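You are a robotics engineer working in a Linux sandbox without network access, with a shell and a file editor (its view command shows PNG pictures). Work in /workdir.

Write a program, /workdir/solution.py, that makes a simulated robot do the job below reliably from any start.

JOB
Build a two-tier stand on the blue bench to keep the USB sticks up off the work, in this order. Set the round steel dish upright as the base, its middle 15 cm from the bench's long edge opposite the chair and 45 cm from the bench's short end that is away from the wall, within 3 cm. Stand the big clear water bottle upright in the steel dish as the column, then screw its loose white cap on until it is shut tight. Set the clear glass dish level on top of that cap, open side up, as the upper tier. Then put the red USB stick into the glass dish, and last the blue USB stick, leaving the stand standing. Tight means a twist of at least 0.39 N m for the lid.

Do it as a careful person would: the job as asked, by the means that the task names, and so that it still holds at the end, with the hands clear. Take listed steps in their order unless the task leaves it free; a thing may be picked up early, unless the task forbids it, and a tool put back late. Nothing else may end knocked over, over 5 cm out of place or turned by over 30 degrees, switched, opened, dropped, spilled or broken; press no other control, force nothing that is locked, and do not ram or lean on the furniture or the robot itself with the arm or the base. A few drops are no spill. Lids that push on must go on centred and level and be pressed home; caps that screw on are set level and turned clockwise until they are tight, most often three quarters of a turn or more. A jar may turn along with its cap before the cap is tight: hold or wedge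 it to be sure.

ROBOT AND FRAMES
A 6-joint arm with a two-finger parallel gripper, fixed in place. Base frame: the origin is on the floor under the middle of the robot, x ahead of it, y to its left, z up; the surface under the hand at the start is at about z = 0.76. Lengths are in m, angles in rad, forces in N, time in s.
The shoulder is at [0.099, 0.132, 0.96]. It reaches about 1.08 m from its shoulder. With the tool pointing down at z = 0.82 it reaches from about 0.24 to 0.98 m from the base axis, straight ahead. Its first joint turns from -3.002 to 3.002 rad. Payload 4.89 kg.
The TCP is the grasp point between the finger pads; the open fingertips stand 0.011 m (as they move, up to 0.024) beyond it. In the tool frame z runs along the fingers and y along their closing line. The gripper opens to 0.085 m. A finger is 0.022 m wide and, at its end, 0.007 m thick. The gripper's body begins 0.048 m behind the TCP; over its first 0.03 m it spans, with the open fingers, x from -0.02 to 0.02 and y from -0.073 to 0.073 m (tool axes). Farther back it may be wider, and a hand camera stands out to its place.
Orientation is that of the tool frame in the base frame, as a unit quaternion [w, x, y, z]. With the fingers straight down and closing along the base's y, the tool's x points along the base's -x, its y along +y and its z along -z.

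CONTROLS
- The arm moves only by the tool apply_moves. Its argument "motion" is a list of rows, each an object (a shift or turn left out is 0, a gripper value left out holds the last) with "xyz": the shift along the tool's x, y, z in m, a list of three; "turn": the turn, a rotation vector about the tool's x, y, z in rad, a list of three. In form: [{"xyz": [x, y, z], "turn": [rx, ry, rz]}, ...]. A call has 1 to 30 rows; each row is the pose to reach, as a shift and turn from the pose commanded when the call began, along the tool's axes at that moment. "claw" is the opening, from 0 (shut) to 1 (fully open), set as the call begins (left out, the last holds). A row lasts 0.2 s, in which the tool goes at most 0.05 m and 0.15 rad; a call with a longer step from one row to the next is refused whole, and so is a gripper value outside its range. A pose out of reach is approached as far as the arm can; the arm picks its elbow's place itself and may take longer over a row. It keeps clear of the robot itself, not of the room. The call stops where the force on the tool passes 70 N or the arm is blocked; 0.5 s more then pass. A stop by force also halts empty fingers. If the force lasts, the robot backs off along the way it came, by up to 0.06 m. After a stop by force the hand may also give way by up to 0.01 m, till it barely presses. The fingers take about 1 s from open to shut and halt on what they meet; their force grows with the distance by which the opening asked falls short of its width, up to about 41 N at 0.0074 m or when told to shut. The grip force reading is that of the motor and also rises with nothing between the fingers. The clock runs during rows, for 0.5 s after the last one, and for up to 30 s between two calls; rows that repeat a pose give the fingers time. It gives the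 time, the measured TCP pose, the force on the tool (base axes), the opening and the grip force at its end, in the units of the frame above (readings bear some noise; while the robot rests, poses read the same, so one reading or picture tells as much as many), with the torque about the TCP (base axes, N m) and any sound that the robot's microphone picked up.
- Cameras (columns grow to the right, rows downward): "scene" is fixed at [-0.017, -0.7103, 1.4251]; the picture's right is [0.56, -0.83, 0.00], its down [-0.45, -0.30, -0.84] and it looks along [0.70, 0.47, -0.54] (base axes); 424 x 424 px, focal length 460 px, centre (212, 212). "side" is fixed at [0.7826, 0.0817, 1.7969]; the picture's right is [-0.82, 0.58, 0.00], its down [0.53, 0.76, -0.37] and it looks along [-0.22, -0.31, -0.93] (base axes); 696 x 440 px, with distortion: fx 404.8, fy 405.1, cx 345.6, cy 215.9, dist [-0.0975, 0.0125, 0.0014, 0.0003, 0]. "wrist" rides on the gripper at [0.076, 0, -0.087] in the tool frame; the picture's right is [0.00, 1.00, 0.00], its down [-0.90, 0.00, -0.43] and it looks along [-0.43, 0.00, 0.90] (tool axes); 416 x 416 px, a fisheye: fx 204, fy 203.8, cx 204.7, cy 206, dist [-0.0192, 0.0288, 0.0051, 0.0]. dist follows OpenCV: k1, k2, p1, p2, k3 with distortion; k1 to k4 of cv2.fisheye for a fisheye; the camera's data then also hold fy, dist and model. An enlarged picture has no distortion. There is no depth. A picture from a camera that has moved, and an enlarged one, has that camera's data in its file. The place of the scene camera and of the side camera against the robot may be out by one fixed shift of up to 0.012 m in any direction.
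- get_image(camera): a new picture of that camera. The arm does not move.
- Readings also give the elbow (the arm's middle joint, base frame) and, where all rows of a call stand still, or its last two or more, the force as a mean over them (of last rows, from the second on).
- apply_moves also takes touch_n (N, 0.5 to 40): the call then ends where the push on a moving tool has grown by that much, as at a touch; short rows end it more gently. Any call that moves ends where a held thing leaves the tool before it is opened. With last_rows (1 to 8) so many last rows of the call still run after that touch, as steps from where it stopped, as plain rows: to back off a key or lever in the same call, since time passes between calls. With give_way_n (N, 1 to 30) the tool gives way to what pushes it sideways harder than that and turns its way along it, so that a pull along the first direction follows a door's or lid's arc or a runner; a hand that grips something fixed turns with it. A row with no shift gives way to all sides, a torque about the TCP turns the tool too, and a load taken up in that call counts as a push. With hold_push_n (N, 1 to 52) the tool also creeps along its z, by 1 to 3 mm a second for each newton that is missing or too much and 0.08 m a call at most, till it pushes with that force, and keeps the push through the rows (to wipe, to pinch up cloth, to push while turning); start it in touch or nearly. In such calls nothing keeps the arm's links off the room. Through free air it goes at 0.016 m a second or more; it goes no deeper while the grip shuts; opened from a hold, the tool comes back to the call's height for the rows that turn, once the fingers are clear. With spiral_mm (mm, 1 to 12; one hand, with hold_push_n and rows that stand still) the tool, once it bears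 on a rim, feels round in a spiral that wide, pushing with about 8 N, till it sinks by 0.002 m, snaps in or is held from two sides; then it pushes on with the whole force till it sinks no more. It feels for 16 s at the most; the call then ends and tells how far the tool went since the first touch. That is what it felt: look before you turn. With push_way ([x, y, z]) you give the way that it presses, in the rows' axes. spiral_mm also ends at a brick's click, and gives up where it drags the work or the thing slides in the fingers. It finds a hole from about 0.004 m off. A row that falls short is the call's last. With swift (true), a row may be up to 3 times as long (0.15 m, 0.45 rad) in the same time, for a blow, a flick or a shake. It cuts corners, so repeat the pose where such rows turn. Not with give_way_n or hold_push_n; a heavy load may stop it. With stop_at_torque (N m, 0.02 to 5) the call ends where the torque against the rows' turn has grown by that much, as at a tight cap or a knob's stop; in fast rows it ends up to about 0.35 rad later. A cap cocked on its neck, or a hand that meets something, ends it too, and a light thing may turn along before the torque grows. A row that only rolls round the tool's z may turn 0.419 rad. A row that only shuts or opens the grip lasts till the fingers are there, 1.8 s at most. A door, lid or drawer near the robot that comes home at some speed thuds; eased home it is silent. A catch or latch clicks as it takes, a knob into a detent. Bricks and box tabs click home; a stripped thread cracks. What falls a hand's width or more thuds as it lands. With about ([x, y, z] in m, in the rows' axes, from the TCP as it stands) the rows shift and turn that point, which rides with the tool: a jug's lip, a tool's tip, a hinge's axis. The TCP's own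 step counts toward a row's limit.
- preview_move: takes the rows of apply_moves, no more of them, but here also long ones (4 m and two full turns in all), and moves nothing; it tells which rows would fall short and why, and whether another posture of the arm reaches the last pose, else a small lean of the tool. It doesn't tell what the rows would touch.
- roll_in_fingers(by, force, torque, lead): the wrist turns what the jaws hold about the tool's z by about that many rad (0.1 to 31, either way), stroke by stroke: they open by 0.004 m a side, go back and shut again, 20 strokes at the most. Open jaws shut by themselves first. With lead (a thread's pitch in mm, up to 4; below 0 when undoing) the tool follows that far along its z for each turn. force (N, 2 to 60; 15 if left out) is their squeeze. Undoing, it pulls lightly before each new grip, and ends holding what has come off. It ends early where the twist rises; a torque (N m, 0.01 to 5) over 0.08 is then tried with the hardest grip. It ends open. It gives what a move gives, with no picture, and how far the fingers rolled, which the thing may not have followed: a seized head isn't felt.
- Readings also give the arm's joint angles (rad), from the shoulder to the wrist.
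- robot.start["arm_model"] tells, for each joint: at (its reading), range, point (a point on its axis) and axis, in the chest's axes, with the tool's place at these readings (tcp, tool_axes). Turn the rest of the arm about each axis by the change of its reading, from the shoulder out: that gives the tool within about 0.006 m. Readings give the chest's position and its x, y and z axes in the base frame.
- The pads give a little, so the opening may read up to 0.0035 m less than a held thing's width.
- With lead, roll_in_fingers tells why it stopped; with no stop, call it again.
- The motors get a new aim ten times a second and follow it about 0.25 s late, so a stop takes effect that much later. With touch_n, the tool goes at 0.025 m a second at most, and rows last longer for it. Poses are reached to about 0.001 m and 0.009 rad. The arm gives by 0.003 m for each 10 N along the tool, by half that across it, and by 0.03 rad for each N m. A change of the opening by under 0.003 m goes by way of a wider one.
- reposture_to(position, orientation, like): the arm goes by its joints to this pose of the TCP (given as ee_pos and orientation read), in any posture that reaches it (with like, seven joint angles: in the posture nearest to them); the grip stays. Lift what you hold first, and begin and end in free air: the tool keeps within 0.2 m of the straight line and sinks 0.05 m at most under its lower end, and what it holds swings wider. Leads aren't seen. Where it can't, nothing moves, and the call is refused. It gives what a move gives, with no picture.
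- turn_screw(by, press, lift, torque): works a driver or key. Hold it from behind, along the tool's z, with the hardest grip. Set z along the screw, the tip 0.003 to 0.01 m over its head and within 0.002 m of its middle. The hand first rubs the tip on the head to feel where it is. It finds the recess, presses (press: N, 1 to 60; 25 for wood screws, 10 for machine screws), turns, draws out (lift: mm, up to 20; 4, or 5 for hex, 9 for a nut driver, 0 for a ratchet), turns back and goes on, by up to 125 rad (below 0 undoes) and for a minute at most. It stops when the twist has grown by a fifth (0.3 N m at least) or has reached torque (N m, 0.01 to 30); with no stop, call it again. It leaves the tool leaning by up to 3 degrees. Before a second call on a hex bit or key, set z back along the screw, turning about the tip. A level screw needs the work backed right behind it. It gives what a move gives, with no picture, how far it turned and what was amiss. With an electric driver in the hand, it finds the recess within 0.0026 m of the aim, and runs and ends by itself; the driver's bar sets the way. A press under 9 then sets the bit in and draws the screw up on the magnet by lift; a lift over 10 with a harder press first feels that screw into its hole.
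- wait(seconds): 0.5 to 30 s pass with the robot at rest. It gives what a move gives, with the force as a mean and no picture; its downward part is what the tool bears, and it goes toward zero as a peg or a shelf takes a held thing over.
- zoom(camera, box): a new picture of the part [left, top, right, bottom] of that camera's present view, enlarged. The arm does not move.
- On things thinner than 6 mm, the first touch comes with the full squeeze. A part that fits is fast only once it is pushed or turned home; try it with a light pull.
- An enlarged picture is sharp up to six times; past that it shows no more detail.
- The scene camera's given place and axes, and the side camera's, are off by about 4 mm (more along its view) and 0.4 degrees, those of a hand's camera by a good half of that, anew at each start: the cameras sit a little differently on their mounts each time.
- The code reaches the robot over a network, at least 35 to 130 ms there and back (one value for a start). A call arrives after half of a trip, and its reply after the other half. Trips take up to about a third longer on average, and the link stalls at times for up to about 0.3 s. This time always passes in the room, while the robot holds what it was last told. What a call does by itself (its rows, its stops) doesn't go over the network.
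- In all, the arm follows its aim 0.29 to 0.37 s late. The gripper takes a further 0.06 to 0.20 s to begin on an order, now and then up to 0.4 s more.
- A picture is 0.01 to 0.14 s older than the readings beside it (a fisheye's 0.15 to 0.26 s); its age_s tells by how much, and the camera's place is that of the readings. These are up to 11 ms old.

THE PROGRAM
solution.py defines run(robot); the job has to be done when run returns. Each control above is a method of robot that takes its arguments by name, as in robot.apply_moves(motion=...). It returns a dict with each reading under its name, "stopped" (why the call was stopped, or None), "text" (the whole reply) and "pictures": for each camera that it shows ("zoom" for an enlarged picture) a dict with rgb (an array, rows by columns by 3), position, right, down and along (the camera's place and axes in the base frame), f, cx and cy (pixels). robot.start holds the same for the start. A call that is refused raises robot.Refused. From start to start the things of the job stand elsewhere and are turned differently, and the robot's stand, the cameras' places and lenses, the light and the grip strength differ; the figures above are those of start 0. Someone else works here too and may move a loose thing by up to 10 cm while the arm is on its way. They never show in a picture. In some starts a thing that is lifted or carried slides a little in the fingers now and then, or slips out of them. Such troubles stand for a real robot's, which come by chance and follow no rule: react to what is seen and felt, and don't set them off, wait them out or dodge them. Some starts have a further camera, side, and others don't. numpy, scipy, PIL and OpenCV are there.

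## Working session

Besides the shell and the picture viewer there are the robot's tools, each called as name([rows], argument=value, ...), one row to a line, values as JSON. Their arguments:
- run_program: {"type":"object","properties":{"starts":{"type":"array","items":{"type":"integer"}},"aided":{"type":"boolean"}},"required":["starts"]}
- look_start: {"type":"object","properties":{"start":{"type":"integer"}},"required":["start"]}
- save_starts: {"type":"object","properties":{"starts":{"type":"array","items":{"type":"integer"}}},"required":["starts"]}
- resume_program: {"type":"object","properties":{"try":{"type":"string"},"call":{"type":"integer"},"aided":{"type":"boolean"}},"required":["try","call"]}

Start 0 reads:
t: 0.0
ee_pos: [0.5604, -0.0081, 1.1874]
orientation: [0.0, 0.0, 1.0, 0.0]
force: [-0.5, -0.1, 0.3]
ft_torque: [0.03, 0.02, 0.04]
width: 0.0854
grip_force: 0.1
joint angles: [-0.288, -0.017, 0.0, 1.475, 1.457, 1.571, -0.288]
elbow: [0.0537, 0.0095, 1.3838]
chest position: [0.0001, 0.0001, 0.9601]
chest axes: [[1.0, 0.0004, 0.0], [-0.0004, 1.0, 0.0], [0.0, 0.0, 1.0]]
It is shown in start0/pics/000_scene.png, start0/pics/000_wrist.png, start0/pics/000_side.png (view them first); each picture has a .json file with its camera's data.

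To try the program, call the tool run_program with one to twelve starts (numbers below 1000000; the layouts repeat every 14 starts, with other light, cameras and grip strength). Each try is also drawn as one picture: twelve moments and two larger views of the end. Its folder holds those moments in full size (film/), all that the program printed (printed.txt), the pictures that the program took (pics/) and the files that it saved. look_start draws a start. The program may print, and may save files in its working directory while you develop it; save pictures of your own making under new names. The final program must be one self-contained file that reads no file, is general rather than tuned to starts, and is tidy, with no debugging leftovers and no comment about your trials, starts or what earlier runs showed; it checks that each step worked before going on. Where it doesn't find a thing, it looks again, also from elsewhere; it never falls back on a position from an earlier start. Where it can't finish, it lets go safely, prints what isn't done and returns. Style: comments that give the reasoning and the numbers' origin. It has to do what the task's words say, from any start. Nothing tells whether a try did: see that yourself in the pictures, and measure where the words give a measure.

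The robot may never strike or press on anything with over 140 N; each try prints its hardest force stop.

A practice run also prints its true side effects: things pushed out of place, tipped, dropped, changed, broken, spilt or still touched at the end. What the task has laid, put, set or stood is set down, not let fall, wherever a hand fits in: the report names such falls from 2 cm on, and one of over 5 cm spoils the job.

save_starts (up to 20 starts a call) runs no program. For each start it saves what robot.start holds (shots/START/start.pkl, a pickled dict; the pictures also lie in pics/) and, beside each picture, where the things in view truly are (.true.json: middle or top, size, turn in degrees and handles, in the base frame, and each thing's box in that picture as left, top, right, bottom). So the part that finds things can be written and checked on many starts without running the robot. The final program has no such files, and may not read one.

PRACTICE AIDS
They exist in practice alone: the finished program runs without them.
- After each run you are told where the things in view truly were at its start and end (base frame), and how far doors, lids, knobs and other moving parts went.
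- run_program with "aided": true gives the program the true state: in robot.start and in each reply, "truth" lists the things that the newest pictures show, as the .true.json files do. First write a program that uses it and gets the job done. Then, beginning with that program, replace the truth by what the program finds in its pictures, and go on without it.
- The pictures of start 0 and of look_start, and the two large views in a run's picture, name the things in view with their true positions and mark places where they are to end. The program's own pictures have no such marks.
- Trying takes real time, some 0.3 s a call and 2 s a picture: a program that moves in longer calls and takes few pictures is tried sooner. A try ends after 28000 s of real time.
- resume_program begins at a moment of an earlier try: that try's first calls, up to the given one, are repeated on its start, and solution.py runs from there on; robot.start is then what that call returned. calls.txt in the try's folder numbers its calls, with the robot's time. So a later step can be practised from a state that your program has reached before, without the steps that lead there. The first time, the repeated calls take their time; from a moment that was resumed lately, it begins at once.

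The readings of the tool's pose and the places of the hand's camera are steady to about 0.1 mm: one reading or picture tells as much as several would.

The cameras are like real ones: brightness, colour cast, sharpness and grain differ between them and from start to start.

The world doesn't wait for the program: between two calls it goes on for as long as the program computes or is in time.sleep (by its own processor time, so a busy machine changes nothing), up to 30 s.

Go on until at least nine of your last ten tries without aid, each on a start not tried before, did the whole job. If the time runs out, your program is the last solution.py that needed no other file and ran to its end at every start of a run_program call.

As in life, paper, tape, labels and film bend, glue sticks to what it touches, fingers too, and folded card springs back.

```bash
cd /workdir; ls -laR . | head -50; cat start0/pics/*.json; nproc; free -g; python3 -c "import cv2, scipy, numpy; print(cv2.__version__, scipy.__version__, numpy.__version__)"; pip list 2>/dev/null
```

```text
.:
total 16
drwxr-xr-x  4 agent agent 4096 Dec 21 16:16 .
drwxr-xr-x 22 root  root  4096 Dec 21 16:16 ..
drwxr-xr-x  2 agent agent 4096 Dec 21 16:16 pics
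drwxr-xr-x  3 agent agent 4096 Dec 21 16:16 start0

./pics:
total 8
drwxr-xr-x 2 agent agent 4096 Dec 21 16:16 .
drwxr-xr-x 4 agent agent 4096 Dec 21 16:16 ..

./start0:
total 12
drwxr-xr-x 3 agent agent 4096 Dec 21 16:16 .
drwxr-xr-x 4 agent agent 4096 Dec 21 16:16 ..
drwxr-xr-x 2 agent agent 4096 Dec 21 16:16 pics

./start0/pics:
total 924
drwxr-xr-x 2 agent agent   4096 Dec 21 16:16 .
drwxr-xr-x 3 agent agent   4096 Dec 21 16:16 ..
-rw-r--r-- 1 agent agent    199 Jan  1  1970 000_scene.json
-rw-r--r-- 1 agent agent 256028 Jan  1  1970 000_scene.png
-rw-r--r-- 1 agent agent    275 Jan  1  1970 000_side.json
-rw-r--r-- 1 agent agent 445136 Jan  1  1970 000_side.png
-rw-r--r-- 1 agent agent    269 Jan  1  1970 000_wrist.json
-rw-r--r-- 1 agent agent 217352 Jan  1  1970 000_wrist.png
{"position": [-0.017, -0.7103, 1.4251], "right": [0.5552, -0.8317, 0.0], "down": [-0.4457, -0.2975, -0.8443], "along": [0.7022, 0.4688, -0.5359], "f": 460.0, "cx": 212.0, "cy": 212.0, "age_s": 0.126}{"position": [0.7826, 0.0817, 1.7969], "right": [-0.8169, 0.5768, 0.0], "down": [0.5349, 0.7576, -0.374], "along": [-0.2157, -0.3055, -0.9274], "f": 404.8, "cx": 345.6, "cy": 215.9, "fy": 405.1, "dist": [-0.0975, 0.0125, 0.0014, 0.0003, 0], "model": "radial", "age_s": 0.129}{"position": [0.4861, -0.0081, 1.2751], "right": [-0.0013, 1.0, 0.0004], "down": [0.9034, 0.0009, 0.4287], "along": [0.4287, 0.0009, -0.9034], "f": 204.0, "cx": 204.7, "cy": 206.0, "fy": 203.8, "dist": [-0.0192, 0.0288, 0.0051, 0.0], "model": "fisheye", "age_s": 0.251}2
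               total        used        free      shared  buff/cache   available
Mem:               3           0           3           0           0           3
Swap:              0           0           0
4.12.0 1.16.1 2.3.5
```

View /workdir/start0/pics/000_scene.png

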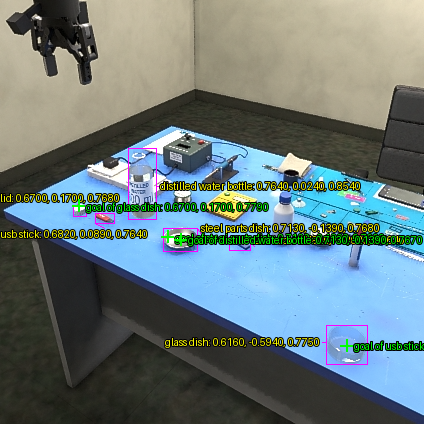

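View /workdir/start0/pics/000_wrist.png

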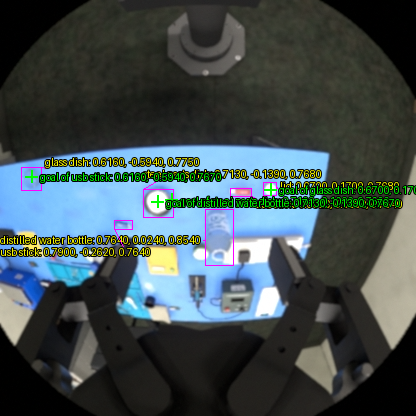

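View /workdir/start0/pics/000_side.png

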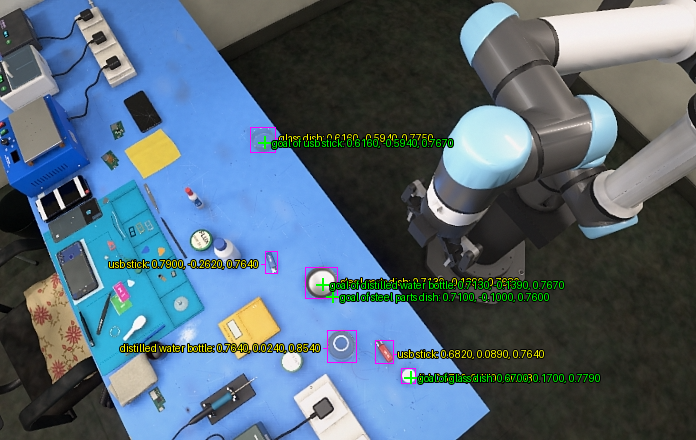

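save_starts(starts=[0,1,2,3,4,5,6,7,8,9,10,11,12,13,14,15,16,17,18,19])

```text
shots/0: start.pkl, pics/000_scene.true.json, pics/000_wrist.true.json, pics/000_side.true.json
shots/1: start.pkl, pics/000_scene.true.json, pics/000_wrist.true.json, pics/000_side.true.json
shots/2: start.pkl, pics/000_scene.true.json, pics/000_wrist.true.json, pics/000_side.true.json
shots/3: start.pkl, pics/000_scene.true.json, pics/000_wrist.true.json, pics/000_side.true.json
shots/4: start.pkl, pics/000_scene.true.json, pics/000_wrist.true.json, pics/000_side.true.json
shots/5: start.pkl, pics/000_scene.true.json, pics/000_wrist.true.json, pics/000_side.true.json
shots/6: start.pkl, pics/000_scene.true.json, pics/000_wrist.true.json, pics/000_side.true.json
shots/7: start.pkl, pics/000_scene.true.json, pics/000_wrist.true.json, pics/000_side.true.json
shots/8: start.pkl, pics/000_scene.true.json, pics/000_wrist.true.json, pics/000_side.true.json
shots/9: start.pkl, pics/000_scene.true.json, pics/000_wrist.true.json, pics/000_side.true.json
shots/10: start.pkl, pics/000_scene.true.json, pics/000_wrist.true.json, pics/000_side.true.json
shots/11: start.pkl, pics/000_scene.true.json, pics/000_wrist.true.json, pics/000_side.true.json
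shots/12: start.pkl, pics/000_scene.true.json, pics/000_wrist.true.json, pics/000_side.true.json
shots/13: start.pkl, pics/000_scene.true.json, pics/000_wrist.true.json, pics/000_side.true.json
shots/14: start.pkl, pics/000_scene.true.json, pics/000_wrist.true.json, pics/000_side.true.json
shots/15: start.pkl, pics/000_scene.true.json, pics/000_wrist.true.json, pics/000_side.true.json
shots/16: start.pkl, pics/000_scene.true.json, pics/000_wrist.true.json, pics/000_side.true.json
shots/17: start.pkl, pics/000_scene.true.json, pics/000_wrist.true.json, pics/000_side.true.json
shots/18: start.pkl, pics/000_scene.true.json, pics/000_wrist.true.json, pics/000_side.true.json
shots/19: start.pkl, pics/000_scene.true.json, pics/000_wrist.true.json, pics/000_side.true.json
```

```bash
cd /workdir; ls -R shots/0; for c in scene wrist side; do cat shots/0/pics/000_$c.true.json; echo; done; python3 -c "
import pickle
s=pickle.load(open('shots/0/start.pkl','rb'))
for k,v in s.items():
    if k=='pictures':
        for c,p in v.items(): print(c,{a:(b if a!='rgb' else b.shape) for a,b in p.items()})
    else: print(k,repr(v))
"
```

```text
shots/0:
pics
start.pkl

shots/0/pics:
000_scene.json
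000_scene.png
000_scene.true.json
000_side.json
000_side.png
000_side.true.json
000_wrist.json
000_wrist.png
000_wrist.true.json
{"time_s": 0.0, "things": [{"name": "steel parts dish", "centre": [0.713, -0.139, 0.768], "size": [0.084, 0.082, 0.017], "yaw": -83.0, "tilt": 0, "foot_top_z": [0.76, 0.777], "box": [163, 228, 197, 251]}, {"name": "bare bench strip", "top": [0.69, -0.6, 0.76], "size": [1.7, 0.25], "yaw": 90.0}, {"name": "distilled water bottle", "centre": [0.764, 0.024, 0.854], "size": [0.064, 0.064, 0.188], "yaw": -66.0, "tilt": 0, "foot_top_z": [0.76, 0.948], "box": [128, 148, 156, 219]}, {"name": "glass dish", "centre": [0.616, -0.594, 0.775], "size": [0.07, 0.068, 0.03], "yaw": -82.0, "tilt": 0, "foot_top_z": [0.76, 0.79], "box": [326, 325, 367, 364]}, {"name": "lid", "centre": [0.67, 0.17, 0.768], "size": [0.032, 0.032, 0.016], "yaw": 90.0, "tilt": 0, "foot_top_z": [0.76, 0.776], "box": [73, 205, 86, 216]}, {"name": "usb stick", "centre": [0.682, 0.089, 0.764], "size": [0.058, 0.018, 0.009], "yaw": -91.0, "tilt": 0, "foot_top_z": [0.76, 0.769], "box": [95, 213, 114, 223]}, {"name": "usb stick", "centre": [0.79, -0.262, 0.764], "size": [0.058, 0.018, 0.009], "yaw": 78.0, "tilt": 0, "foot_top_z": [0.76, 0.769], "box": [229, 236, 250, 250]}]}
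{"time_s": 0.0, "things": [{"name": "steel parts dish", "centre": [0.713, -0.139, 0.768], "size": [0.084, 0.082, 0.017], "yaw": -83.0, "tilt": 0, "foot_top_z": [0.76, 0.777], "box": [143, 189, 173, 217]}, {"name": "bare bench strip", "top": [0.69, -0.6, 0.76], "size": [1.7, 0.25], "yaw": 90.0}, {"name": "distilled water bottle", "centre": [0.764, 0.024, 0.854], "size": [0.064, 0.064, 0.188], "yaw": -66.0, "tilt": 0, "foot_top_z": [0.76, 0.948], "box": [205, 209, 233, 265]}, {"name": "glass dish", "centre": [0.616, -0.594, 0.775], "size": [0.07, 0.068, 0.03], "yaw": -82.0, "tilt": 0, "foot_top_z": [0.76, 0.79], "box": [21, 167, 41, 190]}, {"name": "lid", "centre": [0.67, 0.17, 0.768], "size": [0.032, 0.032, 0.016], "yaw": 90.0, "tilt": 0, "foot_top_z": [0.76, 0.776], "box": [263, 182, 276, 195]}, {"name": "usb stick", "centre": [0.682, 0.089, 0.764], "size": [0.058, 0.018, 0.009], "yaw": -91.0, "tilt": 0, "foot_top_z": [0.76, 0.769], "box": [230, 188, 251, 196]}, {"name": "usb stick", "centre": [0.79, -0.262, 0.764], "size": [0.058, 0.018, 0.009], "yaw": 78.0, "tilt": 0, "foot_top_z": [0.76, 0.769], "box": [114, 220, 132, 229]}]}
{"time_s": 0.0, "things": [{"name": "steel parts dish", "centre": [0.713, -0.139, 0.768], "size": [0.084, 0.082, 0.017], "yaw": -83.0, "tilt": 0, "foot_top_z": [0.76, 0.777], "box": [305, 267, 337, 298]}, {"name": "bare bench strip", "top": [0.69, -0.6, 0.76], "size": [1.7, 0.25], "yaw": 90.0}, {"name": "distilled water bottle", "centre": [0.764, 0.024, 0.854], "size": [0.064, 0.064, 0.188], "yaw": -66.0, "tilt": 0, "foot_top_z": [0.76, 0.948], "box": [327, 330, 356, 362]}, {"name": "glass dish", "centre": [0.616, -0.594, 0.775], "size": [0.07, 0.068, 0.03], "yaw": -82.0, "tilt": 0, "foot_top_z": [0.76, 0.79], "box": [250, 127, 275, 152]}, {"name":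 "lid", "centre": [0.67, 0.17, 0.768], "size": [0.032, 0.032, 0.016], "yaw": 90.0, "tilt": 0, "foot_top_z": [0.76, 0.776], "box": [401, 368, 415, 383]}, {"name": "usb stick", "centre": [0.682, 0.089, 0.764], "size": [0.058, 0.018, 0.009], "yaw": -91.0, "tilt": 0, "foot_top_z": [0.76, 0.769], "box": [375, 340, 393, 363]}, {"name": "usb stick", "centre": [0.79, -0.262, 0.764], "size": [0.058, 0.018, 0.009], "yaw": 78.0, "tilt": 0, "foot_top_z": [0.76, 0.769], "box": [265, 251, 277, 273]}]}
stopped None
text 't: 0.0\nee_pos: [0.5604, -0.0081, 1.1874]\norientation: [0.0, 0.0, 1.0, 0.0]\nforce: [-0.5, -0.1, 0.3]\nft_torque: [0.03, 0.02, 0.04]\nwidth: 0.0854\ngrip_force: 0.1\njoint angles: [-0.288, -0.017, 0.0, 1.475, 1.457, 1.571, -0.288]\nelbow: [0.0537, 0.0095, 1.3838]\nchest position: [0.0001, 0.0001, 0.9601]\nchest axes: [[1.0, 0.0004, 0.0], [-0.0004, 1.0, 0.0], [0.0, 0.0, 1.0]]'
t 0.0
ee_pos [0.5604, -0.0081, 1.1874]
orientation [0.0, 0.0, 1.0, 0.0]
force [-0.5, -0.1, 0.3]
ft_torque [0.03, 0.02, 0.04]
width 0.0854
grip_force 0.1
joint angles [-0.288, -0.017, 0.0, 1.475, 1.457, 1.571, -0.288]
elbow [0.0537, 0.0095, 1.3838]
chest position [0.0001, 0.0001, 0.9601]
chest axes [[1.0, 0.0004, 0.0], [-0.0004, 1.0, 0.0], [0.0, 0.0, 1.0]]
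scene {'position': array([-0.017 , -0.7103,  1.4251]), 'right': array([ 0.5552, -0.8317,  0.    ]), 'down': array([-0.4457, -0.2975, -0.8443]), 'along': array([ 0.7022,  0.4688, -0.5359]), 'f': 460.0, 'cx': 212.0, 'cy': 212.0, 'age_s': 0.126, 'rgb': (424, 424, 3)}
wrist {'position': array([ 0.4861, -0.0081,  1.2751]), 'right': array([-1.3e-03,  1.0e+00,  4.0e-04]), 'down': array([9.034e-01, 9.000e-04, 4.287e-01]), 'along': array([ 4.287e-01,  9.000e-04, -9.034e-01]), 'f': 204.0, 'cx': 204.7, 'cy': 206.0, 'fy': 203.8, 'dist': array([-0.0192,  0.0288,  0.0051,  0.    ]), 'model': 'fisheye', 'age_s': 0.251, 'rgb': (416, 416, 3)}
side {'position': array([0.7826, 0.0817, 1.7969]), 'right': array([-0.8169,  0.5768,  0.    ]), 'down': array([ 0.5349,  0.7576, -0.374 ]), 'along': array([-0.2157, -0.3055, -0.9274]), 'f': 404.8, 'cx': 345.6, 'cy': 215.9, 'fy': 405.1, 'dist': array([-0.0975,  0.0125,  0.0014,  0.0003,  0.    ]), 'model': 'radial', 'age_s': 0.129, 'rgb': (440, 696, 3)}
arm_model {'at': [-0.28746, -0.01728, 0.0, 1.47445, 1.45718, 1.57097, -0.2878], 'range': [[-2.96706, 2.96706], [-1.65806, 1.95477], [0.0, 0.0], [0.03491, 2.86234], [-1.15192, 4.76475], [-2.96706, 2.96706], [-3.05433, 3.05433]], 'point': [[0.06, 0.0, 0.0], [0.0991, 0.1323, 0.0], [0.0991, 0.1323, 0.0], [0.055, 0.0088, 0.4249], [0.4285, -0.1016, 0.4693], [0.4645, 0.0202, 0.4693], [0.5604, -0.0082, 0.3693]], 'axis': [[0.0, 0.0, 1.0], [0.2835, 0.959, 0.0], [0.0, 0.0, 0.0], [0.2835, 0.959, 0.0], [-0.2835, -0.959, 0.0], [-0.959, 0.2835, 0.0001], [-0.0001, -0.0001, -1.0]], 'slides': [False, False, False, False, False, False, False], 'tcp': [0.5603, -0.0082, 0.2273], 'tool_axes': [[-1.0, -0.0004, 0.0001], [-0.0004, 1.0, -0.0001], [-0.0001, -0.0001, -1.0]]}
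```

```bash
cd /workdir; cat > summ.py <<'E'
import pickle,json,sys,numpy as np,glob,os
for i in sorted(int(x) for x in os.listdir('shots')):
    s=pickle.load(open(f'shots/{i}/start.pkl','rb'))
    print('==',i,s['ee_pos'],s['orientation'],s['chest position'],s['chest axes'][0],list(s['pictures']), s['joint angles'])
    for c,p in s['pictures'].items(): print('   ',c,p['position'],p['along'],p['f'],p['rgb'].shape,p.get('model'))
    th={}
    for c in s['pictures']:
        for t in json.load(open(f'shots/{i}/pics/000_{c}.true.json'))['things']:
            k=(t['name'],tuple(t.get('centre',t.get('top'))))
            th.setdefault(k,[t,[]])[1].append(c)
    for k,(t,cs) in sorted(th.items()): print('     ',k,t['size'],t['yaw'],t.get('tilt'),cs)
E
python3 summ.py
```

```text
== 0 [0.5604, -0.0081, 1.1874] [0.0, 0.0, 1.0, 0.0] [0.0001, 0.0001, 0.9601] [1.0, 0.0004, 0.0] ['scene', 'wrist', 'side'] [-0.288, -0.017, 0.0, 1.475, 1.457, 1.571, -0.288]
    scene [-0.017  -0.7103  1.4251] [ 0.7022  0.4688 -0.5359] 460.0 (424, 424, 3) None
    wrist [ 0.4861 -0.0081  1.2751] [ 4.287e-01  9.000e-04 -9.034e-01] 204.0 (416, 416, 3) fisheye
    side [0.7826 0.0817 1.7969] [-0.2157 -0.3055 -0.9274] 404.8 (440, 696, 3) radial
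      ('bare bench strip', (0.69, -0.6, 0.76)) [1.7, 0.25] 90.0 None ['scene', 'wrist', 'side']
      ('distilled water bottle', (0.764, 0.024, 0.854)) [0.064, 0.064, 0.188] -66.0 0 ['scene', 'wrist', 'side']
      ('glass dish', (0.616, -0.594, 0.775)) [0.07, 0.068, 0.03] -82.0 0 ['scene', 'wrist', 'side']
      ('lid', (0.67, 0.17, 0.768)) [0.032, 0.032, 0.016] 90.0 0 ['scene', 'wrist', 'side']
      ('steel parts dish', (0.713, -0.139, 0.768)) [0.084, 0.082, 0.017] -83.0 0 ['scene', 'wrist', 'side']
      ('usb stick', (0.682, 0.089, 0.764)) [0.058, 0.018, 0.009] -91.0 0 ['scene', 'wrist', 'side']
      ('usb stick', (0.79, -0.262, 0.764)) [0.058, 0.018, 0.009] 78.0 0 ['scene', 'wrist', 'side']
== 1 [0.5577, -0.0561, 1.0903] [0.0, 0.0, 1.0, 0.0] [0.0, 0.0002, 0.96] [1.0, 0.0004, 0.0] ['scene', 'wrist', 'side'] [-0.384, -0.014, 0.0, 1.719, 1.705, 1.571, -0.384]
    scene [ 0.458  -0.9712  1.4797] [ 0.1857  0.7089 -0.6804] 430.3 (424, 424, 3) None
    wrist [ 0.4809 -0.055   1.1781] [ 4.304e-01  4.000e-04 -9.026e-01] 204.0 (416, 416, 3) fisheye
    side [ 0.8171 -0.1261  1.8087] [-0.2133 -0.1871 -0.9589] 422.3 (440, 696, 3) radial
      ('bare bench strip', (0.74, -0.65, 0.76)) [1.7, 0.25] 90.0 None ['scene', 'wrist', 'side']
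      ('distilled water bottle', (0.765, -0.048, 0.854)) [0.064, 0.064, 0.188] -165.0 0 ['scene', 'wrist', 'side']
      ('glass dish', (0.658, -0.651, 0.775)) [0.07, 0.068, 0.03] 55.0 0 ['scene', 'wrist', 'side']
      ('lid', (0.72, 0.12, 0.768)) [0.032, 0.032, 0.016] 90.0 0 ['scene', 'wrist', 'side']
      ('steel parts dish', (0.736, -0.241, 0.768)) [0.084, 0.082, 0.017] -86.0 0 ['scene', 'wrist', 'side']
      ('usb stick', (0.653, 0.148, 0.764)) [0.058, 0.018, 0.009] 92.0 0 ['scene', 'wrist', 'side']
      ('usb stick', (0.768, -0.375, 0.764)) [0.058, 0.018, 0.009] 162.0 0 ['scene', 'wrist', 'side']
== 2 [0.487, 0.2118, 1.184] [0.0, 0.0, 1.0, 0.0] [0.0001, 0.0001, 0.96] [1.0, 0.0, 0.0] ['scene', 'wrist', 'side'] [0.176, -0.077, 0.0, 1.539, 1.464, 1.571, 0.176]
    scene [ 1.3826 -0.3534  1.5252] [-0.7948  0.1252 -0.5939] 374.6 (424, 424, 3) None
    wrist [0.412  0.2117 1.2714] [ 0.4317  0.0012 -0.902 ] 204.0 (416, 416, 3) fisheye
    side [0.7821 0.1338 1.8299] [-0.1594 -0.3001 -0.9405] 399.7 (440, 696, 3) radial
      ('bare bench strip', (0.74, -0.55, 0.76)) [1.7, 0.25] 90.0 None ['scene', 'wrist', 'side']
      ('distilled water bottle', (0.732, 0.083, 0.854)) [0.064, 0.064, 0.188] 102.0 0 ['scene', 'wrist', 'side']
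      ('glass dish', (0.753, -0.595, 0.775)) [0.07, 0.068, 0.03] -179.0 0 ['scene', 'wrist', 'side']
      ('lid', (0.72, 0.22, 0.768)) [0.032, 0.032, 0.016] 90.0 0 ['scene', 'wrist', 'side']
      ('steel parts dish', (0.754, -0.15, 0.768)) [0.084, 0.082, 0.017] -166.0 0 ['scene', 'wrist', 'side']
      ('usb stick', (0.631, -0.007, 0.764)) [0.058, 0.018, 0.009] -42.0 0 ['scene', 'wrist', 'side']
      ('usb stick', (0.801, -0.281, 0.764)) [0.058, 0.018, 0.009] 57.0 0 ['scene', 'wrist', 'side']
== 3 [0.4776, 0.2368, 1.0884] [0.001, 0.0, 1.0, 0.0] [0.0, 0.0, 0.9601] [1.0, 0.0, 0.0] ['scene', 'wrist', 'side'] [0.234, -0.065, 0.0, 1.773, 1.71, 1.571, 0.232]
    scene [1.3223 0.1639 1.5568] [-0.6624 -0.3133 -0.6805] 336.6 (424, 424, 3) None
    wrist [0.4031 0.2357 1.1761] [ 4.320e-01 -1.000e-04 -9.019e-01] 204.0 (416, 416, 3) fisheye
    side [0.7768 0.1553 1.8117] [-0.0537 -0.3666 -0.9288] 395.0 (440, 696, 3) radial
      ('bare bench strip', (0.79, -0.6, 0.76)) [1.7, 0.25] 90.0 None ['scene', 'wrist', 'side']
      ('distilled water bottle', (0.871, 0.114, 0.854)) [0.064, 0.064, 0.188] -161.0 0 ['scene', 'wrist', 'side']
      ('glass dish', (0.811, -0.583, 0.775)) [0.07, 0.068, 0.03] 172.0 0 ['scene', 'wrist', 'side']
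      ('lid', (0.77, 0.17, 0.768)) [0.032, 0.032, 0.016] 90.0 0 ['scene', 'wrist', 'side']
      ('steel parts dish', (0.881, -0.128, 0.768)) [0.084, 0.082, 0.017] -165.0 0 ['scene', 'wrist', 'side']
      ('usb stick', (0.719, -0.108, 0.764)) [0.058, 0.018, 0.009] 70.0 0 ['scene', 'wrist', 'side']
      ('usb stick', (0.896, -0.255, 0.764)) [0.058, 0.018, 0.009] 85.0 0 ['scene', 'wrist', 'side']
== 4 [0.5253, 0.0153, 1.0855] [0.0, 0.0, 1.0, 0.0] [0.0001, -0.0001, 0.9601] [1.0, 0.0004, 0.0] ['scene', 'wrist', 'side'] [-0.26, -0.099, 0.0, 1.813, 1.714, 1.571, -0.26]
    scene [ 1.2855 -0.2303  1.6754] [-0.6324 -0.0255 -0.7742] 347.2 (424, 424, 3) None
    wrist [0.4498 0.0145 1.173 ] [ 4.292e-01 -6.000e-04 -9.031e-01] 204.0 (416, 416, 3) fisheye
    side [0.671  0.0572 1.8744] [-0.0464 -0.2421 -0.9691] 365.1 (440, 696, 3) radial
      ('bare bench strip', (0.79, -0.6, 0.76)) [1.7, 0.25] 90.0 None ['scene', 'wrist', 'side']
      ('distilled water bottle', (0.693, 0.098, 0.854)) [0.064, 0.064, 0.188] -71.0 0 ['scene', 'wrist', 'side']
      ('glass dish', (0.823, -0.626, 0.775)) [0.07, 0.068, 0.03] -104.0 0 ['scene', 'wrist', 'side']
      ('lid', (0.77, 0.17, 0.768)) [0.032, 0.032, 0.016] 90.0 0 ['scene', 'wrist', 'side']
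      ('steel parts dish', (0.742, -0.086, 0.768)) [0.084, 0.082, 0.017] 48.0 0 ['scene', 'wrist', 'side']
      ('usb stick', (0.691, 0.246, 0.764)) [0.058, 0.018, 0.009] 82.0 0 ['scene', 'wrist', 'side']
      ('usb stick', (0.829, -0.342, 0.764)) [0.058, 0.018, 0.009] -8.0 0 ['scene', 'wrist', 'side']
== 5 [0.4867, -0.2782, 1.1625] [0.0, 0.0, 1.0, 0.0] [0.0001, -0.0001, 0.9601] [1.0, 0.0004, 0.0] ['scene', 'wrist', 'side'] [-0.845, 0.0, 0.0, 1.522, 1.52, 1.571, -0.845]
    scene [ 1.2064 -0.2907  1.6955] [-0.5867 -0.0165 -0.8097] 385.5 (424, 424, 3) None
    wrist [ 0.4097 -0.2775  1.2501] [ 4.311e-01  1.000e-04 -9.023e-01] 204.0 (416, 416, 3) fisheye
    side [ 0.7788 -0.0665  2.1938] [-0.0463 -0.1521 -0.9873] 526.9 (440, 696, 3) radial
      ('bare bench strip', (0.79, -0.65, 0.76)) [1.7, 0.25] 90.0 None ['scene', 'wrist', 'side']
      ('distilled water bottle', (0.872, -0.032, 0.854)) [0.064, 0.064, 0.188] 166.0 0 ['scene', 'wrist', 'side']
      ('glass dish', (0.785, -0.637, 0.775)) [0.07, 0.068, 0.03] 81.0 0 ['scene', 'wrist', 'side']
      ('lid', (0.77, 0.12, 0.768)) [0.032, 0.032, 0.016] 90.0 0 ['scene', 'wrist', 'side']
      ('steel parts dish', (0.693, -0.499, 0.768)) [0.084, 0.082, 0.017] 177.0 0 ['scene', 'wrist', 'side']
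      ('usb stick', (0.744, -0.031, 0.764)) [0.058, 0.018, 0.009] 79.0 0 ['scene', 'wrist', 'side']
      ('usb stick', (0.883, -0.174, 0.764)) [0.058, 0.018, 0.009] 96.0 0 ['scene', 'wrist', 'side']
== 6 [0.4951, -0.263, 1.1645] [0.0, 0.0, 1.0, 0.0] [-0.0001, -0.0001, 0.96] [1.0, 0.0004, 0.0] ['scene', 'wrist', 'side'] [-0.81, -0.002, 0.0, 1.518, 1.515, 1.571, -0.812]
    scene [1.2208 0.1995 1.5025] [-0.6682 -0.342  -0.6607] 477.5 (424, 424, 3) None
    wrist [ 0.4185 -0.2639  1.2525] [ 0.4307  0.     -0.9025] 204.0 (416, 416, 3) fisheye
    side [0.78   0.1523 2.1163] [-0.0755 -0.2006 -0.9768] 547.0 (440, 696, 3) radial
      ('bare bench strip', (0.74, -0.55, 0.76)) [1.7, 0.25] 90.0 None ['scene', 'wrist', 'side']
      ('distilled water bottle', (0.84, 0.08, 0.854)) [0.064, 0.064, 0.188] 17.0 0 ['scene', 'wrist', 'side']
      ('glass dish', (0.678, -0.388, 0.775)) [0.07, 0.068, 0.03] -20.0 0 ['scene', 'wrist', 'side']
      ('lid', (0.72, 0.22, 0.768)) [0.032, 0.032, 0.016] 90.0 0 ['scene', 'wrist', 'side']
      ('steel parts dish', (0.697, -0.175, 0.768)) [0.084, 0.082, 0.017] 111.0 0 ['scene', 'wrist', 'side']
      ('usb stick', (0.764, 0.206, 0.764)) [0.058, 0.018, 0.009] 78.0 0 ['scene', 'wrist', 'side']
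      ('usb stick', (0.853, -0.187, 0.764)) [0.058, 0.018, 0.009] 1.0 0 ['scene', 'wrist', 'side']
== 7 [0.3978, 0.2616, 1.1392] [0.001, 0.0, 1.0, 0.001] [-0.0001, -0.0002, 0.96] [1.0, 0.0004, 0.0] ['scene', 'wrist', 'side'] [0.34, -0.206, 0.0, 1.765, 1.56, 1.571, 0.339]
    scene [0.7087 0.5298 1.5636] [-0.2352 -0.6358 -0.7352] 465.6 (424, 424, 3) None
    wrist [0.3211 0.2626 1.2264] [ 0.4307  0.0023 -0.9025] 204.0 (416, 416, 3) fisheye
    side [ 0.7686 -0.0148  1.8252] [-0.2255 -0.0696 -0.9718] 485.3 (440, 696, 3) radial
      ('bare bench strip', (0.74, -0.6, 0.76)) [1.7, 0.25] 90.0 None ['scene', 'wrist', 'side']
      ('distilled water bottle', (0.711, 0.013, 0.854)) [0.064, 0.064, 0.188] 8.0 0 ['scene', 'wrist', 'side']
      ('glass dish', (0.71, -0.458, 0.775)) [0.07, 0.068, 0.03] -92.0 0 ['scene', 'wrist', 'side']
      ('lid', (0.72, 0.17, 0.768)) [0.032, 0.032, 0.016] 90.0 0 ['scene', 'wrist', 'side']
      ('steel parts dish', (0.642, -0.335, 0.768)) [0.084, 0.082, 0.017] 1.0 0 ['scene', 'wrist', 'side']
      ('usb stick', (0.636, 0.039, 0.764)) [0.058, 0.018, 0.009] -72.0 0 ['scene', 'wrist', 'side']
      ('usb stick', (0.748, -0.199, 0.764)) [0.058, 0.018, 0.009] -129.0 0 ['scene', 'wrist', 'side']
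== 8 [0.6324, 0.1122, 1.1024] [0.001, 0.0, 1.0, 0.0] [0.0001, 0.0001, 0.9601] [1.0, 0.0004, 0.0] ['scene', 'wrist', 'side'] [-0.038, 0.182, 0.0, 1.475, 1.658, 1.571, -0.04]
    scene [ 0.9703 -0.705   1.4789] [-0.3663  0.5923 -0.7176] 413.1 (424, 424, 3) None
    wrist [0.5555 0.113  1.1901] [ 0.4318 -0.002  -0.902 ] 204.0 (416, 416, 3) fisheye
    side [7.1210e-01 2.0000e-04 2.1642e+00] [ 0.0106 -0.1331 -0.9911] 484.1 (440, 696, 3) radial
      ('bare bench strip', (0.74, -0.6, 0.76)) [1.7, 0.25] 90.0 None ['scene', 'wrist', 'side']
      ('charging pad plug', (0.925, 0.25, 0.794)) [0.036, 0.04, 0.043] 90.0 0 ['scene', 'wrist', 'side']
      ('distilled water bottle', (0.824, 0.012, 0.854)) [0.064, 0.064, 0.188] 72.0 0 ['scene', 'wrist', 'side']
      ('glass dish', (0.688, -0.343, 0.775)) [0.07, 0.068, 0.03] 16.0 0 ['scene', 'wrist', 'side']
      ('lid', (0.72, 0.17, 0.768)) [0.032, 0.032, 0.016] 90.0 0 ['scene', 'wrist', 'side']
      ('soldering station plug', (0.925, 0.11, 0.794)) [0.036, 0.04, 0.043] 90.0 0 ['scene', 'wrist', 'side']
      ('steel parts dish', (0.792, -0.121, 0.768)) [0.084, 0.082, 0.017] -123.0 0 ['scene', 'wrist', 'side']
      ('usb stick', (0.69, 0.24, 0.764)) [0.058, 0.018, 0.009] 104.0 0 ['scene', 'wrist', 'side']
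      ('usb stick', (0.849, -0.409, 0.764)) [0.058, 0.018, 0.009] -61.0 0 ['scene', 'wrist', 'side']
== 9 [0.4441, -0.1837, 1.1183] [0.0, -0.001, 1.0, -0.001] [0.0001, 0.0001, 0.9601] [1.0, 0.0004, 0.0] ['scene', 'wrist', 'side'] [-0.766, -0.208, 0.0, 1.819, 1.611, 1.571, -0.768]
    scene [ 1.085  -0.6584  1.6646] [-0.4237  0.3539 -0.8338] 404.6 (424, 424, 3) None
    wrist [ 0.368  -0.1848  1.2057] [ 0.4302 -0.0012 -0.9028] 204.0 (416, 416, 3) fisheye
    side [ 0.738  -0.0578  2.2168] [-0.0511 -0.1339 -0.9897] 533.9 (440, 696, 3) radial
      ('bare bench strip', (0.74, -0.6, 0.76)) [1.7, 0.25] 90.0 None ['scene', 'wrist', 'side']
      ('distilled water bottle', (0.738, 0.011, 0.854)) [0.064, 0.064, 0.188] -123.0 0 ['scene', 'wrist', 'side']
      ('glass dish', (0.814, -0.645, 0.775)) [0.07, 0.068, 0.03] 175.0 0 ['scene', 'wrist', 'side']
      ('lid', (0.72, 0.17, 0.768)) [0.032, 0.032, 0.016] 90.0 0 ['scene', 'wrist', 'side']
      ('steel parts dish', (0.669, -0.365, 0.768)) [0.084, 0.082, 0.017] 6.0 0 ['scene', 'wrist', 'side']
      ('usb stick', (0.648, -0.1, 0.764)) [0.058, 0.018, 0.009] -72.0 0 ['scene', 'wrist', 'side']
      ('usb stick', (0.688, -0.127, 0.764)) [0.058, 0.018, 0.009] 92.0 0 ['scene', 'wrist', 'side']
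== 10 [0.502, -0.0078, 1.174] [0.0, -0.001, 1.0, 0.0] [-0.0001, 0.0001, 0.9599] [1.0, 0.0004, 0.0] ['scene', 'wrist', 'side'] [-0.325, -0.164, 0.0, 1.641, 1.478, 1.571, -0.326]
    scene [1.2678 0.1967 1.494 ] [-0.7122 -0.3301 -0.6196] 362.5 (424, 424, 3) None
    wrist [ 0.4256 -0.0065  1.2617] [ 0.4297  0.002  -0.903 ] 204.0 (416, 416, 3) fisheye
    side [ 0.7163 -0.122   1.8856] [-0.1023 -0.0252 -0.9944] 519.9 (440, 696, 3) radial
      ('bare bench strip', (0.69, -0.6, 0.76)) [1.7, 0.25] 90.0 None ['scene', 'wrist', 'side']
      ('distilled water bottle', (0.784, 0.223, 0.854)) [0.064, 0.064, 0.188] 46.0 0 ['scene', 'wrist', 'side']
      ('glass dish', (0.697, -0.54, 0.775)) [0.07, 0.068, 0.03] 48.0 0 ['scene', 'wrist', 'side']
      ('lid', (0.67, 0.17, 0.768)) [0.032, 0.032, 0.016] 90.0 0 ['scene', 'wrist', 'side']
      ('steel parts dish', (0.607, -0.27, 0.768)) [0.084, 0.082, 0.017] -117.0 0 ['scene', 'wrist', 'side']
      ('usb stick', (0.715, 0.133, 0.764)) [0.058, 0.018, 0.009] -91.0 0 ['scene', 'wrist', 'side']
      ('usb stick', (0.755, -0.357, 0.764)) [0.058, 0.018, 0.009] 144.0 0 ['scene', 'wrist', 'side']
== 11 [0.4564, -0.3251, 1.1534] [0.0, 0.0, 1.0, 0.0] [-0.0, 0.0001, 0.9601] [1.0, 0.0004, 0.0] ['scene', 'wrist', 'side'] [-0.951, 0.007, 0.0, 1.538, 1.545, 1.571, -0.951]
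    scene [0.8384 0.5143 1.4773] [-0.2005 -0.74   -0.642 ] 463.9 (424, 424, 3) None
    wrist [ 0.3819 -0.3246  1.2409] [ 4.291e-01 -1.000e-04 -9.033e-01] 204.0 (416, 416, 3) fisheye
    side [0.7161 0.1204 2.164 ] [-0.0193 -0.239  -0.9708] 530.8 (440, 696, 3) radial
      ('bare bench strip', (0.74, -0.65, 0.76)) [1.7, 0.25] 90.0 None ['scene', 'wrist', 'side']
      ('distilled water bottle', (0.823, 0.126, 0.854)) [0.064, 0.064, 0.188] 138.0 0 ['scene', 'wrist', 'side']
      ('glass dish', (0.85, -0.534, 0.775)) [0.07, 0.068, 0.03] 4.0 0 ['scene', 'wrist', 'side']
      ('lid', (0.72, 0.12, 0.768)) [0.032, 0.032, 0.016] 90.0 0 ['scene', 'wrist', 'side']
      ('steel parts dish', (0.751, -0.337, 0.768)) [0.084, 0.082, 0.017] 85.0 0 ['scene', 'wrist', 'side']
      ('usb stick', (0.66, 0.111, 0.764)) [0.058, 0.018, 0.009] -66.0 0 ['scene', 'wrist', 'side']
      ('usb stick', (0.734, -0.236, 0.764)) [0.058, 0.018, 0.009] -172.0 0 ['scene', 'wrist', 'side']
== 12 [0.4766, -0.2947, 1.1417] [0.0, 0.0, 1.0, 0.0] [-0.0001, 0.0, 0.9601] [1.0, 0.0004, 0.0] ['scene', 'wrist', 'side'] [-0.881, 0.002, 0.0, 1.573, 1.574, 1.571, -0.881]
    scene [ 1.227  -0.7044  1.5138] [-0.5537  0.4589 -0.6949] 413.4 (424, 424, 3) None
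    wrist [ 0.4021 -0.2937  1.2295] [ 0.4323  0.0014 -0.9017] 204.0 (416, 416, 3) fisheye
    side [ 0.7489 -0.2742  1.8803] [-0.0687  0.0735 -0.9949] 382.3 (440, 696, 3) radial
      ('bare bench strip', (0.74, -0.55, 0.76)) [1.7, 0.25] 90.0 None ['scene', 'wrist', 'side']
      ('distilled water bottle', (0.792, 0.152, 0.854)) [0.064, 0.064, 0.188] -119.0 0 ['scene', 'wrist', 'side']
      ('glass dish', (0.8, -0.589, 0.775)) [0.07, 0.068, 0.03] -34.0 0 ['scene', 'wrist', 'side']
      ('lid', (0.72, 0.22, 0.768)) [0.032, 0.032, 0.016] 90.0 0 ['scene', 'wrist', 'side']
      ('steel parts dish', (0.725, -0.171, 0.768)) [0.084, 0.082, 0.017] 121.0 0 ['scene', 'wrist', 'side']
      ('usb stick', (0.63, -0.037, 0.764)) [0.058, 0.018, 0.009] -68.0 0 ['scene', 'wrist', 'side']
      ('usb stick', (0.849, -0.189, 0.764)) [0.058, 0.018, 0.009] 146.0 0 ['scene', 'wrist', 'side']
== 13 [0.4463, -0.3436, 1.1475] [0.0, 0.0, 1.0, 0.0] [-0.0, -0.0001, 0.96] [1.0, 0.0004, 0.0] ['scene', 'wrist', 'side'] [-0.99, 0.017, 0.0, 1.543, 1.559, 1.571, -0.99]
    scene [1.119  0.2824 1.6247] [-0.5619 -0.3949 -0.7268] 350.9 (424, 424, 3) None
    wrist [ 0.3719 -0.3437  1.2352] [ 4.311e-01  6.000e-04 -9.024e-01] 204.0 (416, 416, 3) fisheye
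    side [0.6441 0.202  2.1887] [-0.0442 -0.2667 -0.9628] 499.8 (440, 696, 3) radial
      ('bare bench strip', (0.74, -0.6, 0.76)) [1.7, 0.25] 90.0 None ['scene', 'wrist', 'side']
      ('distilled water bottle', (0.651, 0.225, 0.854)) [0.064, 0.064, 0.188] -1.0 0 ['scene', 'wrist', 'side']
      ('glass dish', (0.728, -0.557, 0.775)) [0.07, 0.068, 0.03] 169.0 0 ['scene', 'wrist', 'side']
      ('lid', (0.72, 0.17, 0.768)) [0.032, 0.032, 0.016] 90.0 0 ['scene', 'wrist', 'side']
      ('steel parts dish', (0.833, -0.332, 0.768)) [0.084, 0.082, 0.017] 97.0 0 ['scene', 'wrist', 'side']
      ('usb stick', (0.633, 0.017, 0.764)) [0.058, 0.018, 0.009] 68.0 0 ['scene', 'wrist', 'side']
      ('usb stick', (0.67, -0.12, 0.764)) [0.058, 0.018, 0.009] 158.0 0 ['scene', 'wrist', 'side']
== 14 [0.5376, -0.1667, 1.1842] [0.0, -0.001, 1.0, 0.0] [0.0, -0.0001, 0.9599] [1.0, 0.0004, 0.0] ['scene', 'wrist', 'side'] [-0.604, -0.005, 0.0, 1.471, 1.466, 1.571, -0.606]
    scene [0.8929 0.2164 1.6936] [-0.3273 -0.4255 -0.8437] 422.3 (424, 424, 3) None
    wrist [ 0.4605 -0.1666  1.2717] [ 4.293e-01 -9.000e-04 -9.032e-01] 204.0 (416, 416, 3) fisheye
    side [ 0.8228 -0.4665  1.8047] [-0.2552  0.2119 -0.9434] 496.5 (440, 696, 3) radial
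      ('bare bench strip', (0.69, -0.6, 0.76)) [1.7, 0.25] 90.0 None ['scene', 'wrist', 'side']
      ('distilled water bottle', (0.764, 0.024, 0.854)) [0.064, 0.064, 0.188] -66.0 0 ['scene', 'wrist', 'side']
      ('glass dish', (0.616, -0.594, 0.775)) [0.07, 0.068, 0.03] -82.0 0 ['scene', 'wrist', 'side']
      ('lid', (0.67, 0.17, 0.768)) [0.032, 0.032, 0.016] 90.0 0 ['scene', 'wrist', 'side']
      ('steel parts dish', (0.713, -0.139, 0.768)) [0.084, 0.082, 0.017] -83.0 0 ['scene', 'wrist', 'side']
      ('usb stick', (0.682, 0.089, 0.764)) [0.058, 0.018, 0.009] -91.0 0 ['scene', 'wrist', 'side']
      ('usb stick', (0.79, -0.262, 0.764)) [0.058, 0.018, 0.009] 78.0 0 ['scene', 'wrist', 'side']
== 15 [0.5059, 0.2444, 1.1679] [0.001, 0.0, 1.0, 0.0] [0.0, 0.0002, 0.96] [1.0, 0.0, 0.0] ['scene', 'wrist', 'side'] [0.234, -0.003, 0.0, 1.51, 1.508, 1.571, 0.234]
    scene [1.1224 0.4341 1.4381] [-0.6019 -0.5529 -0.5762] 383.1 (424, 424, 3) None
    wrist [0.4291 0.2454 1.2553] [ 4.309e-01  1.000e-04 -9.024e-01] 204.0 (416, 416, 3) fisheye
    side [ 0.7426 -0.1095  1.9101] [-0.2006 -0.0748 -0.9768] 470.4 (440, 696, 3) radial
      ('bare bench strip', (0.74, -0.65, 0.76)) [1.7, 0.25] 90.0 None ['scene', 'wrist', 'side']
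      ('distilled water bottle', (0.765, -0.048, 0.854)) [0.064, 0.064, 0.188] -165.0 0 ['scene', 'wrist', 'side']
      ('glass dish', (0.658, -0.651, 0.775)) [0.07, 0.068, 0.03] 55.0 0 ['scene', 'wrist', 'side']
      ('lid', (0.72, 0.12, 0.768)) [0.032, 0.032, 0.016] 90.0 0 ['scene', 'wrist', 'side']
      ('steel parts dish', (0.736, -0.241, 0.768)) [0.084, 0.082, 0.017] -86.0 0 ['scene', 'wrist', 'side']
      ('usb stick', (0.653, 0.148, 0.764)) [0.058, 0.018, 0.009] 92.0 0 ['scene', 'wrist', 'side']
      ('usb stick', (0.768, -0.375, 0.764)) [0.058, 0.018, 0.009] 162.0 0 ['scene', 'wrist', 'side']
== 16 [0.316, -0.3921, 1.1703] [0.0, 0.0, 1.0, 0.0] [-0.0001, 0.0001, 0.9601] [1.0, 0.0004, 0.0] ['scene', 'wrist', 'side'] [-1.283, -0.099, 0.0, 1.595, 1.496, 1.571, -1.283]
    scene [ 1.1618 -0.3009  1.7074] [-0.6161  0.071  -0.7844] 366.3 (424, 424, 3) None
    wrist [ 0.2388 -0.3922  1.2582] [ 0.4303  0.0014 -0.9026] 204.0 (416, 416, 3) fisheye
    side [ 0.486  -0.1756  1.9166] [ 0.1567 -0.0407 -0.9868] 547.0 (440, 696, 3) radial
      ('bare bench strip', (0.74, -0.55, 0.76)) [1.7, 0.25] 90.0 None ['scene', 'wrist', 'side']
      ('distilled water bottle', (0.732, 0.083, 0.854)) [0.064, 0.064, 0.188] 102.0 0 ['scene', 'wrist', 'side']
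      ('glass dish', (0.753, -0.595, 0.775)) [0.07, 0.068, 0.03] -179.0 0 ['scene', 'wrist', 'side']
      ('lid', (0.72, 0.22, 0.768)) [0.032, 0.032, 0.016] 90.0 0 ['scene', 'wrist', 'side']
      ('steel parts dish', (0.754, -0.15, 0.768)) [0.084, 0.082, 0.017] -166.0 0 ['scene', 'wrist', 'side']
      ('usb stick', (0.631, -0.007, 0.764)) [0.058, 0.018, 0.009] -42.0 0 ['scene', 'wrist', 'side']
      ('usb stick', (0.801, -0.281, 0.764)) [0.058, 0.018, 0.009] 57.0 0 ['scene', 'wrist', 'side']
== 17 [0.5043, -0.2353, 1.1612] [0.0, -0.001, 1.0, -0.001] [0.0001, 0.0001, 0.96] [1.0, 0.0004, 0.0] ['scene', 'wrist', 'side'] [-0.757, -0.017, 0.0, 1.541, 1.524, 1.573, -0.757]
    scene [0.4649 0.4216 1.5367] [ 0.325  -0.6343 -0.7015] 439.2 (424, 424, 3) None
    wrist [ 0.4299 -0.2358  1.2493] [ 0.4283  0.0013 -0.9036] 204.0 (416, 416, 3) fisheye
    side [ 0.7971 -0.0162  2.1894] [-0.0655 -0.1496 -0.9866] 519.9 (440, 696, 3) radial
      ('bare bench strip', (0.79, -0.6, 0.76)) [1.7, 0.25] 90.0 None ['scene', 'wrist', 'side']
      ('distilled water bottle', (0.871, 0.114, 0.854)) [0.064, 0.064, 0.188] -161.0 0 ['scene', 'wrist', 'side']
      ('glass dish', (0.811, -0.583, 0.775)) [0.07, 0.068, 0.03] 172.0 0 ['scene', 'wrist', 'side']
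      ('lid', (0.77, 0.17, 0.768)) [0.032, 0.032, 0.016] 90.0 0 ['scene', 'wrist', 'side']
      ('steel parts dish', (0.881, -0.128, 0.768)) [0.084, 0.082, 0.017] -165.0 0 ['scene', 'wrist', 'side']
      ('usb stick', (0.719, -0.108, 0.764)) [0.058, 0.018, 0.009] 70.0 0 ['scene', 'wrist', 'side']
      ('usb stick', (0.896, -0.255, 0.764)) [0.058, 0.018, 0.009] 85.0 0 ['scene', 'wrist', 'side']
== 18 [0.5109, -0.2307, 1.154] [0.0, 0.0, 1.0, 0.0] [0.0, -0.0001, 0.96] [1.0, 0.0, 0.0] ['scene', 'wrist', 'side'] [-0.742, -0.009, 0.0, 1.552, 1.543, 1.571, -0.742]
    scene [ 1.1904 -0.5591  1.6961] [-0.5104  0.2806 -0.8128] 439.6 (424, 424, 3) None
    wrist [ 0.4358 -0.2298  1.2416] [ 4.300e-01 -2.000e-04 -9.029e-01] 204.0 (416, 416, 3) fisheye
    side [0.6804 0.0297 1.9129] [-0.0494 -0.2099 -0.9765] 379.8 (440, 696, 3) radial
      ('bare bench strip', (0.79, -0.6, 0.76)) [1.7, 0.25] 90.0 None ['scene', 'wrist', 'side']
      ('distilled water bottle', (0.693, 0.098, 0.854)) [0.064, 0.064, 0.188] -71.0 0 ['scene', 'wrist', 'side']
      ('glass dish', (0.823, -0.626, 0.775)) [0.07, 0.068, 0.03] -104.0 0 ['scene', 'wrist', 'side']
      ('lid', (0.77, 0.17, 0.768)) [0.032, 0.032, 0.016] 90.0 0 ['scene', 'wrist', 'side']
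      ('steel parts dish', (0.742, -0.086, 0.768)) [0.084, 0.082, 0.017] 48.0 0 ['scene', 'wrist', 'side']
      ('usb stick', (0.691, 0.246, 0.764)) [0.058, 0.018, 0.009] 82.0 0 ['scene', 'wrist', 'side']
      ('usb stick', (0.829, -0.342, 0.764)) [0.058, 0.018, 0.009] -9.0 0 ['scene', 'wrist', 'side']
== 19 [0.4933, -0.3539, 1.139] [0.0, 0.0, 1.0, 0.0] [0.0, 0.0002, 0.9601] [1.0, 0.0004, 0.0] ['scene', 'wrist', 'side'] [-0.927, 0.12, 0.0, 1.452, 1.573, 1.571, -0.927]
    scene [1.2793 0.1462 1.4748] [-0.6334 -0.4468 -0.6318] 440.1 (424, 424, 3) None
    wrist [ 0.4189 -0.3529  1.2268] [ 0.431   0.003  -0.9024] 204.0 (416, 416, 3) fisheye
    side [0.8977 0.0966 2.1235] [-0.1411 -0.2749 -0.9511] 536.1 (440, 696, 3) radial
      ('bare bench strip', (0.79, -0.65, 0.76)) [1.7, 0.25] 90.0 None ['scene', 'wrist', 'side']
      ('distilled water bottle', (0.872, -0.032, 0.854)) [0.064, 0.064, 0.188] 166.0 0 ['scene', 'wrist', 'side']
      ('glass dish', (0.785, -0.637, 0.775)) [0.07, 0.068, 0.03] 81.0 0 ['scene', 'wrist', 'side']
      ('lid', (0.77, 0.12, 0.768)) [0.032, 0.032, 0.016] 90.0 0 ['scene', 'wrist', 'side']
      ('steel parts dish', (0.693, -0.499, 0.768)) [0.084, 0.082, 0.017] 177.0 0 ['scene', 'wrist', 'side']
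      ('usb stick', (0.744, -0.031, 0.764)) [0.058, 0.018, 0.009] 79.0 0 ['scene', 'wrist', 'side']
      ('usb stick', (0.883, -0.174, 0.764)) [0.058, 0.018, 0.009] 96.0 0 ['scene', 'wrist', 'side']
```

```bash
cd /workdir; mkdir -p v; python3 -c "
import cv2,numpy as np,pickle
def L(i,c): return pickle.load(open(f'shots/{i}/start.pkl','rb'))['pictures'][c]['rgb'][...,::-1]
for c in ['scene','wrist']:
    rows=[np.hstack([L(i,c) for i in range(r*4,r*4+4)]) for r in range(3)]
    cv2.imwrite(f'v/all_{c}.png',np.vstack(rows))
cv2.imwrite('v/s0.png',cv2.resize(L(0,'side'),None,fx=2.4,fy=2.4,interpolation=cv2.INTER_CUBIC))
"
```

```text
(no output)
```

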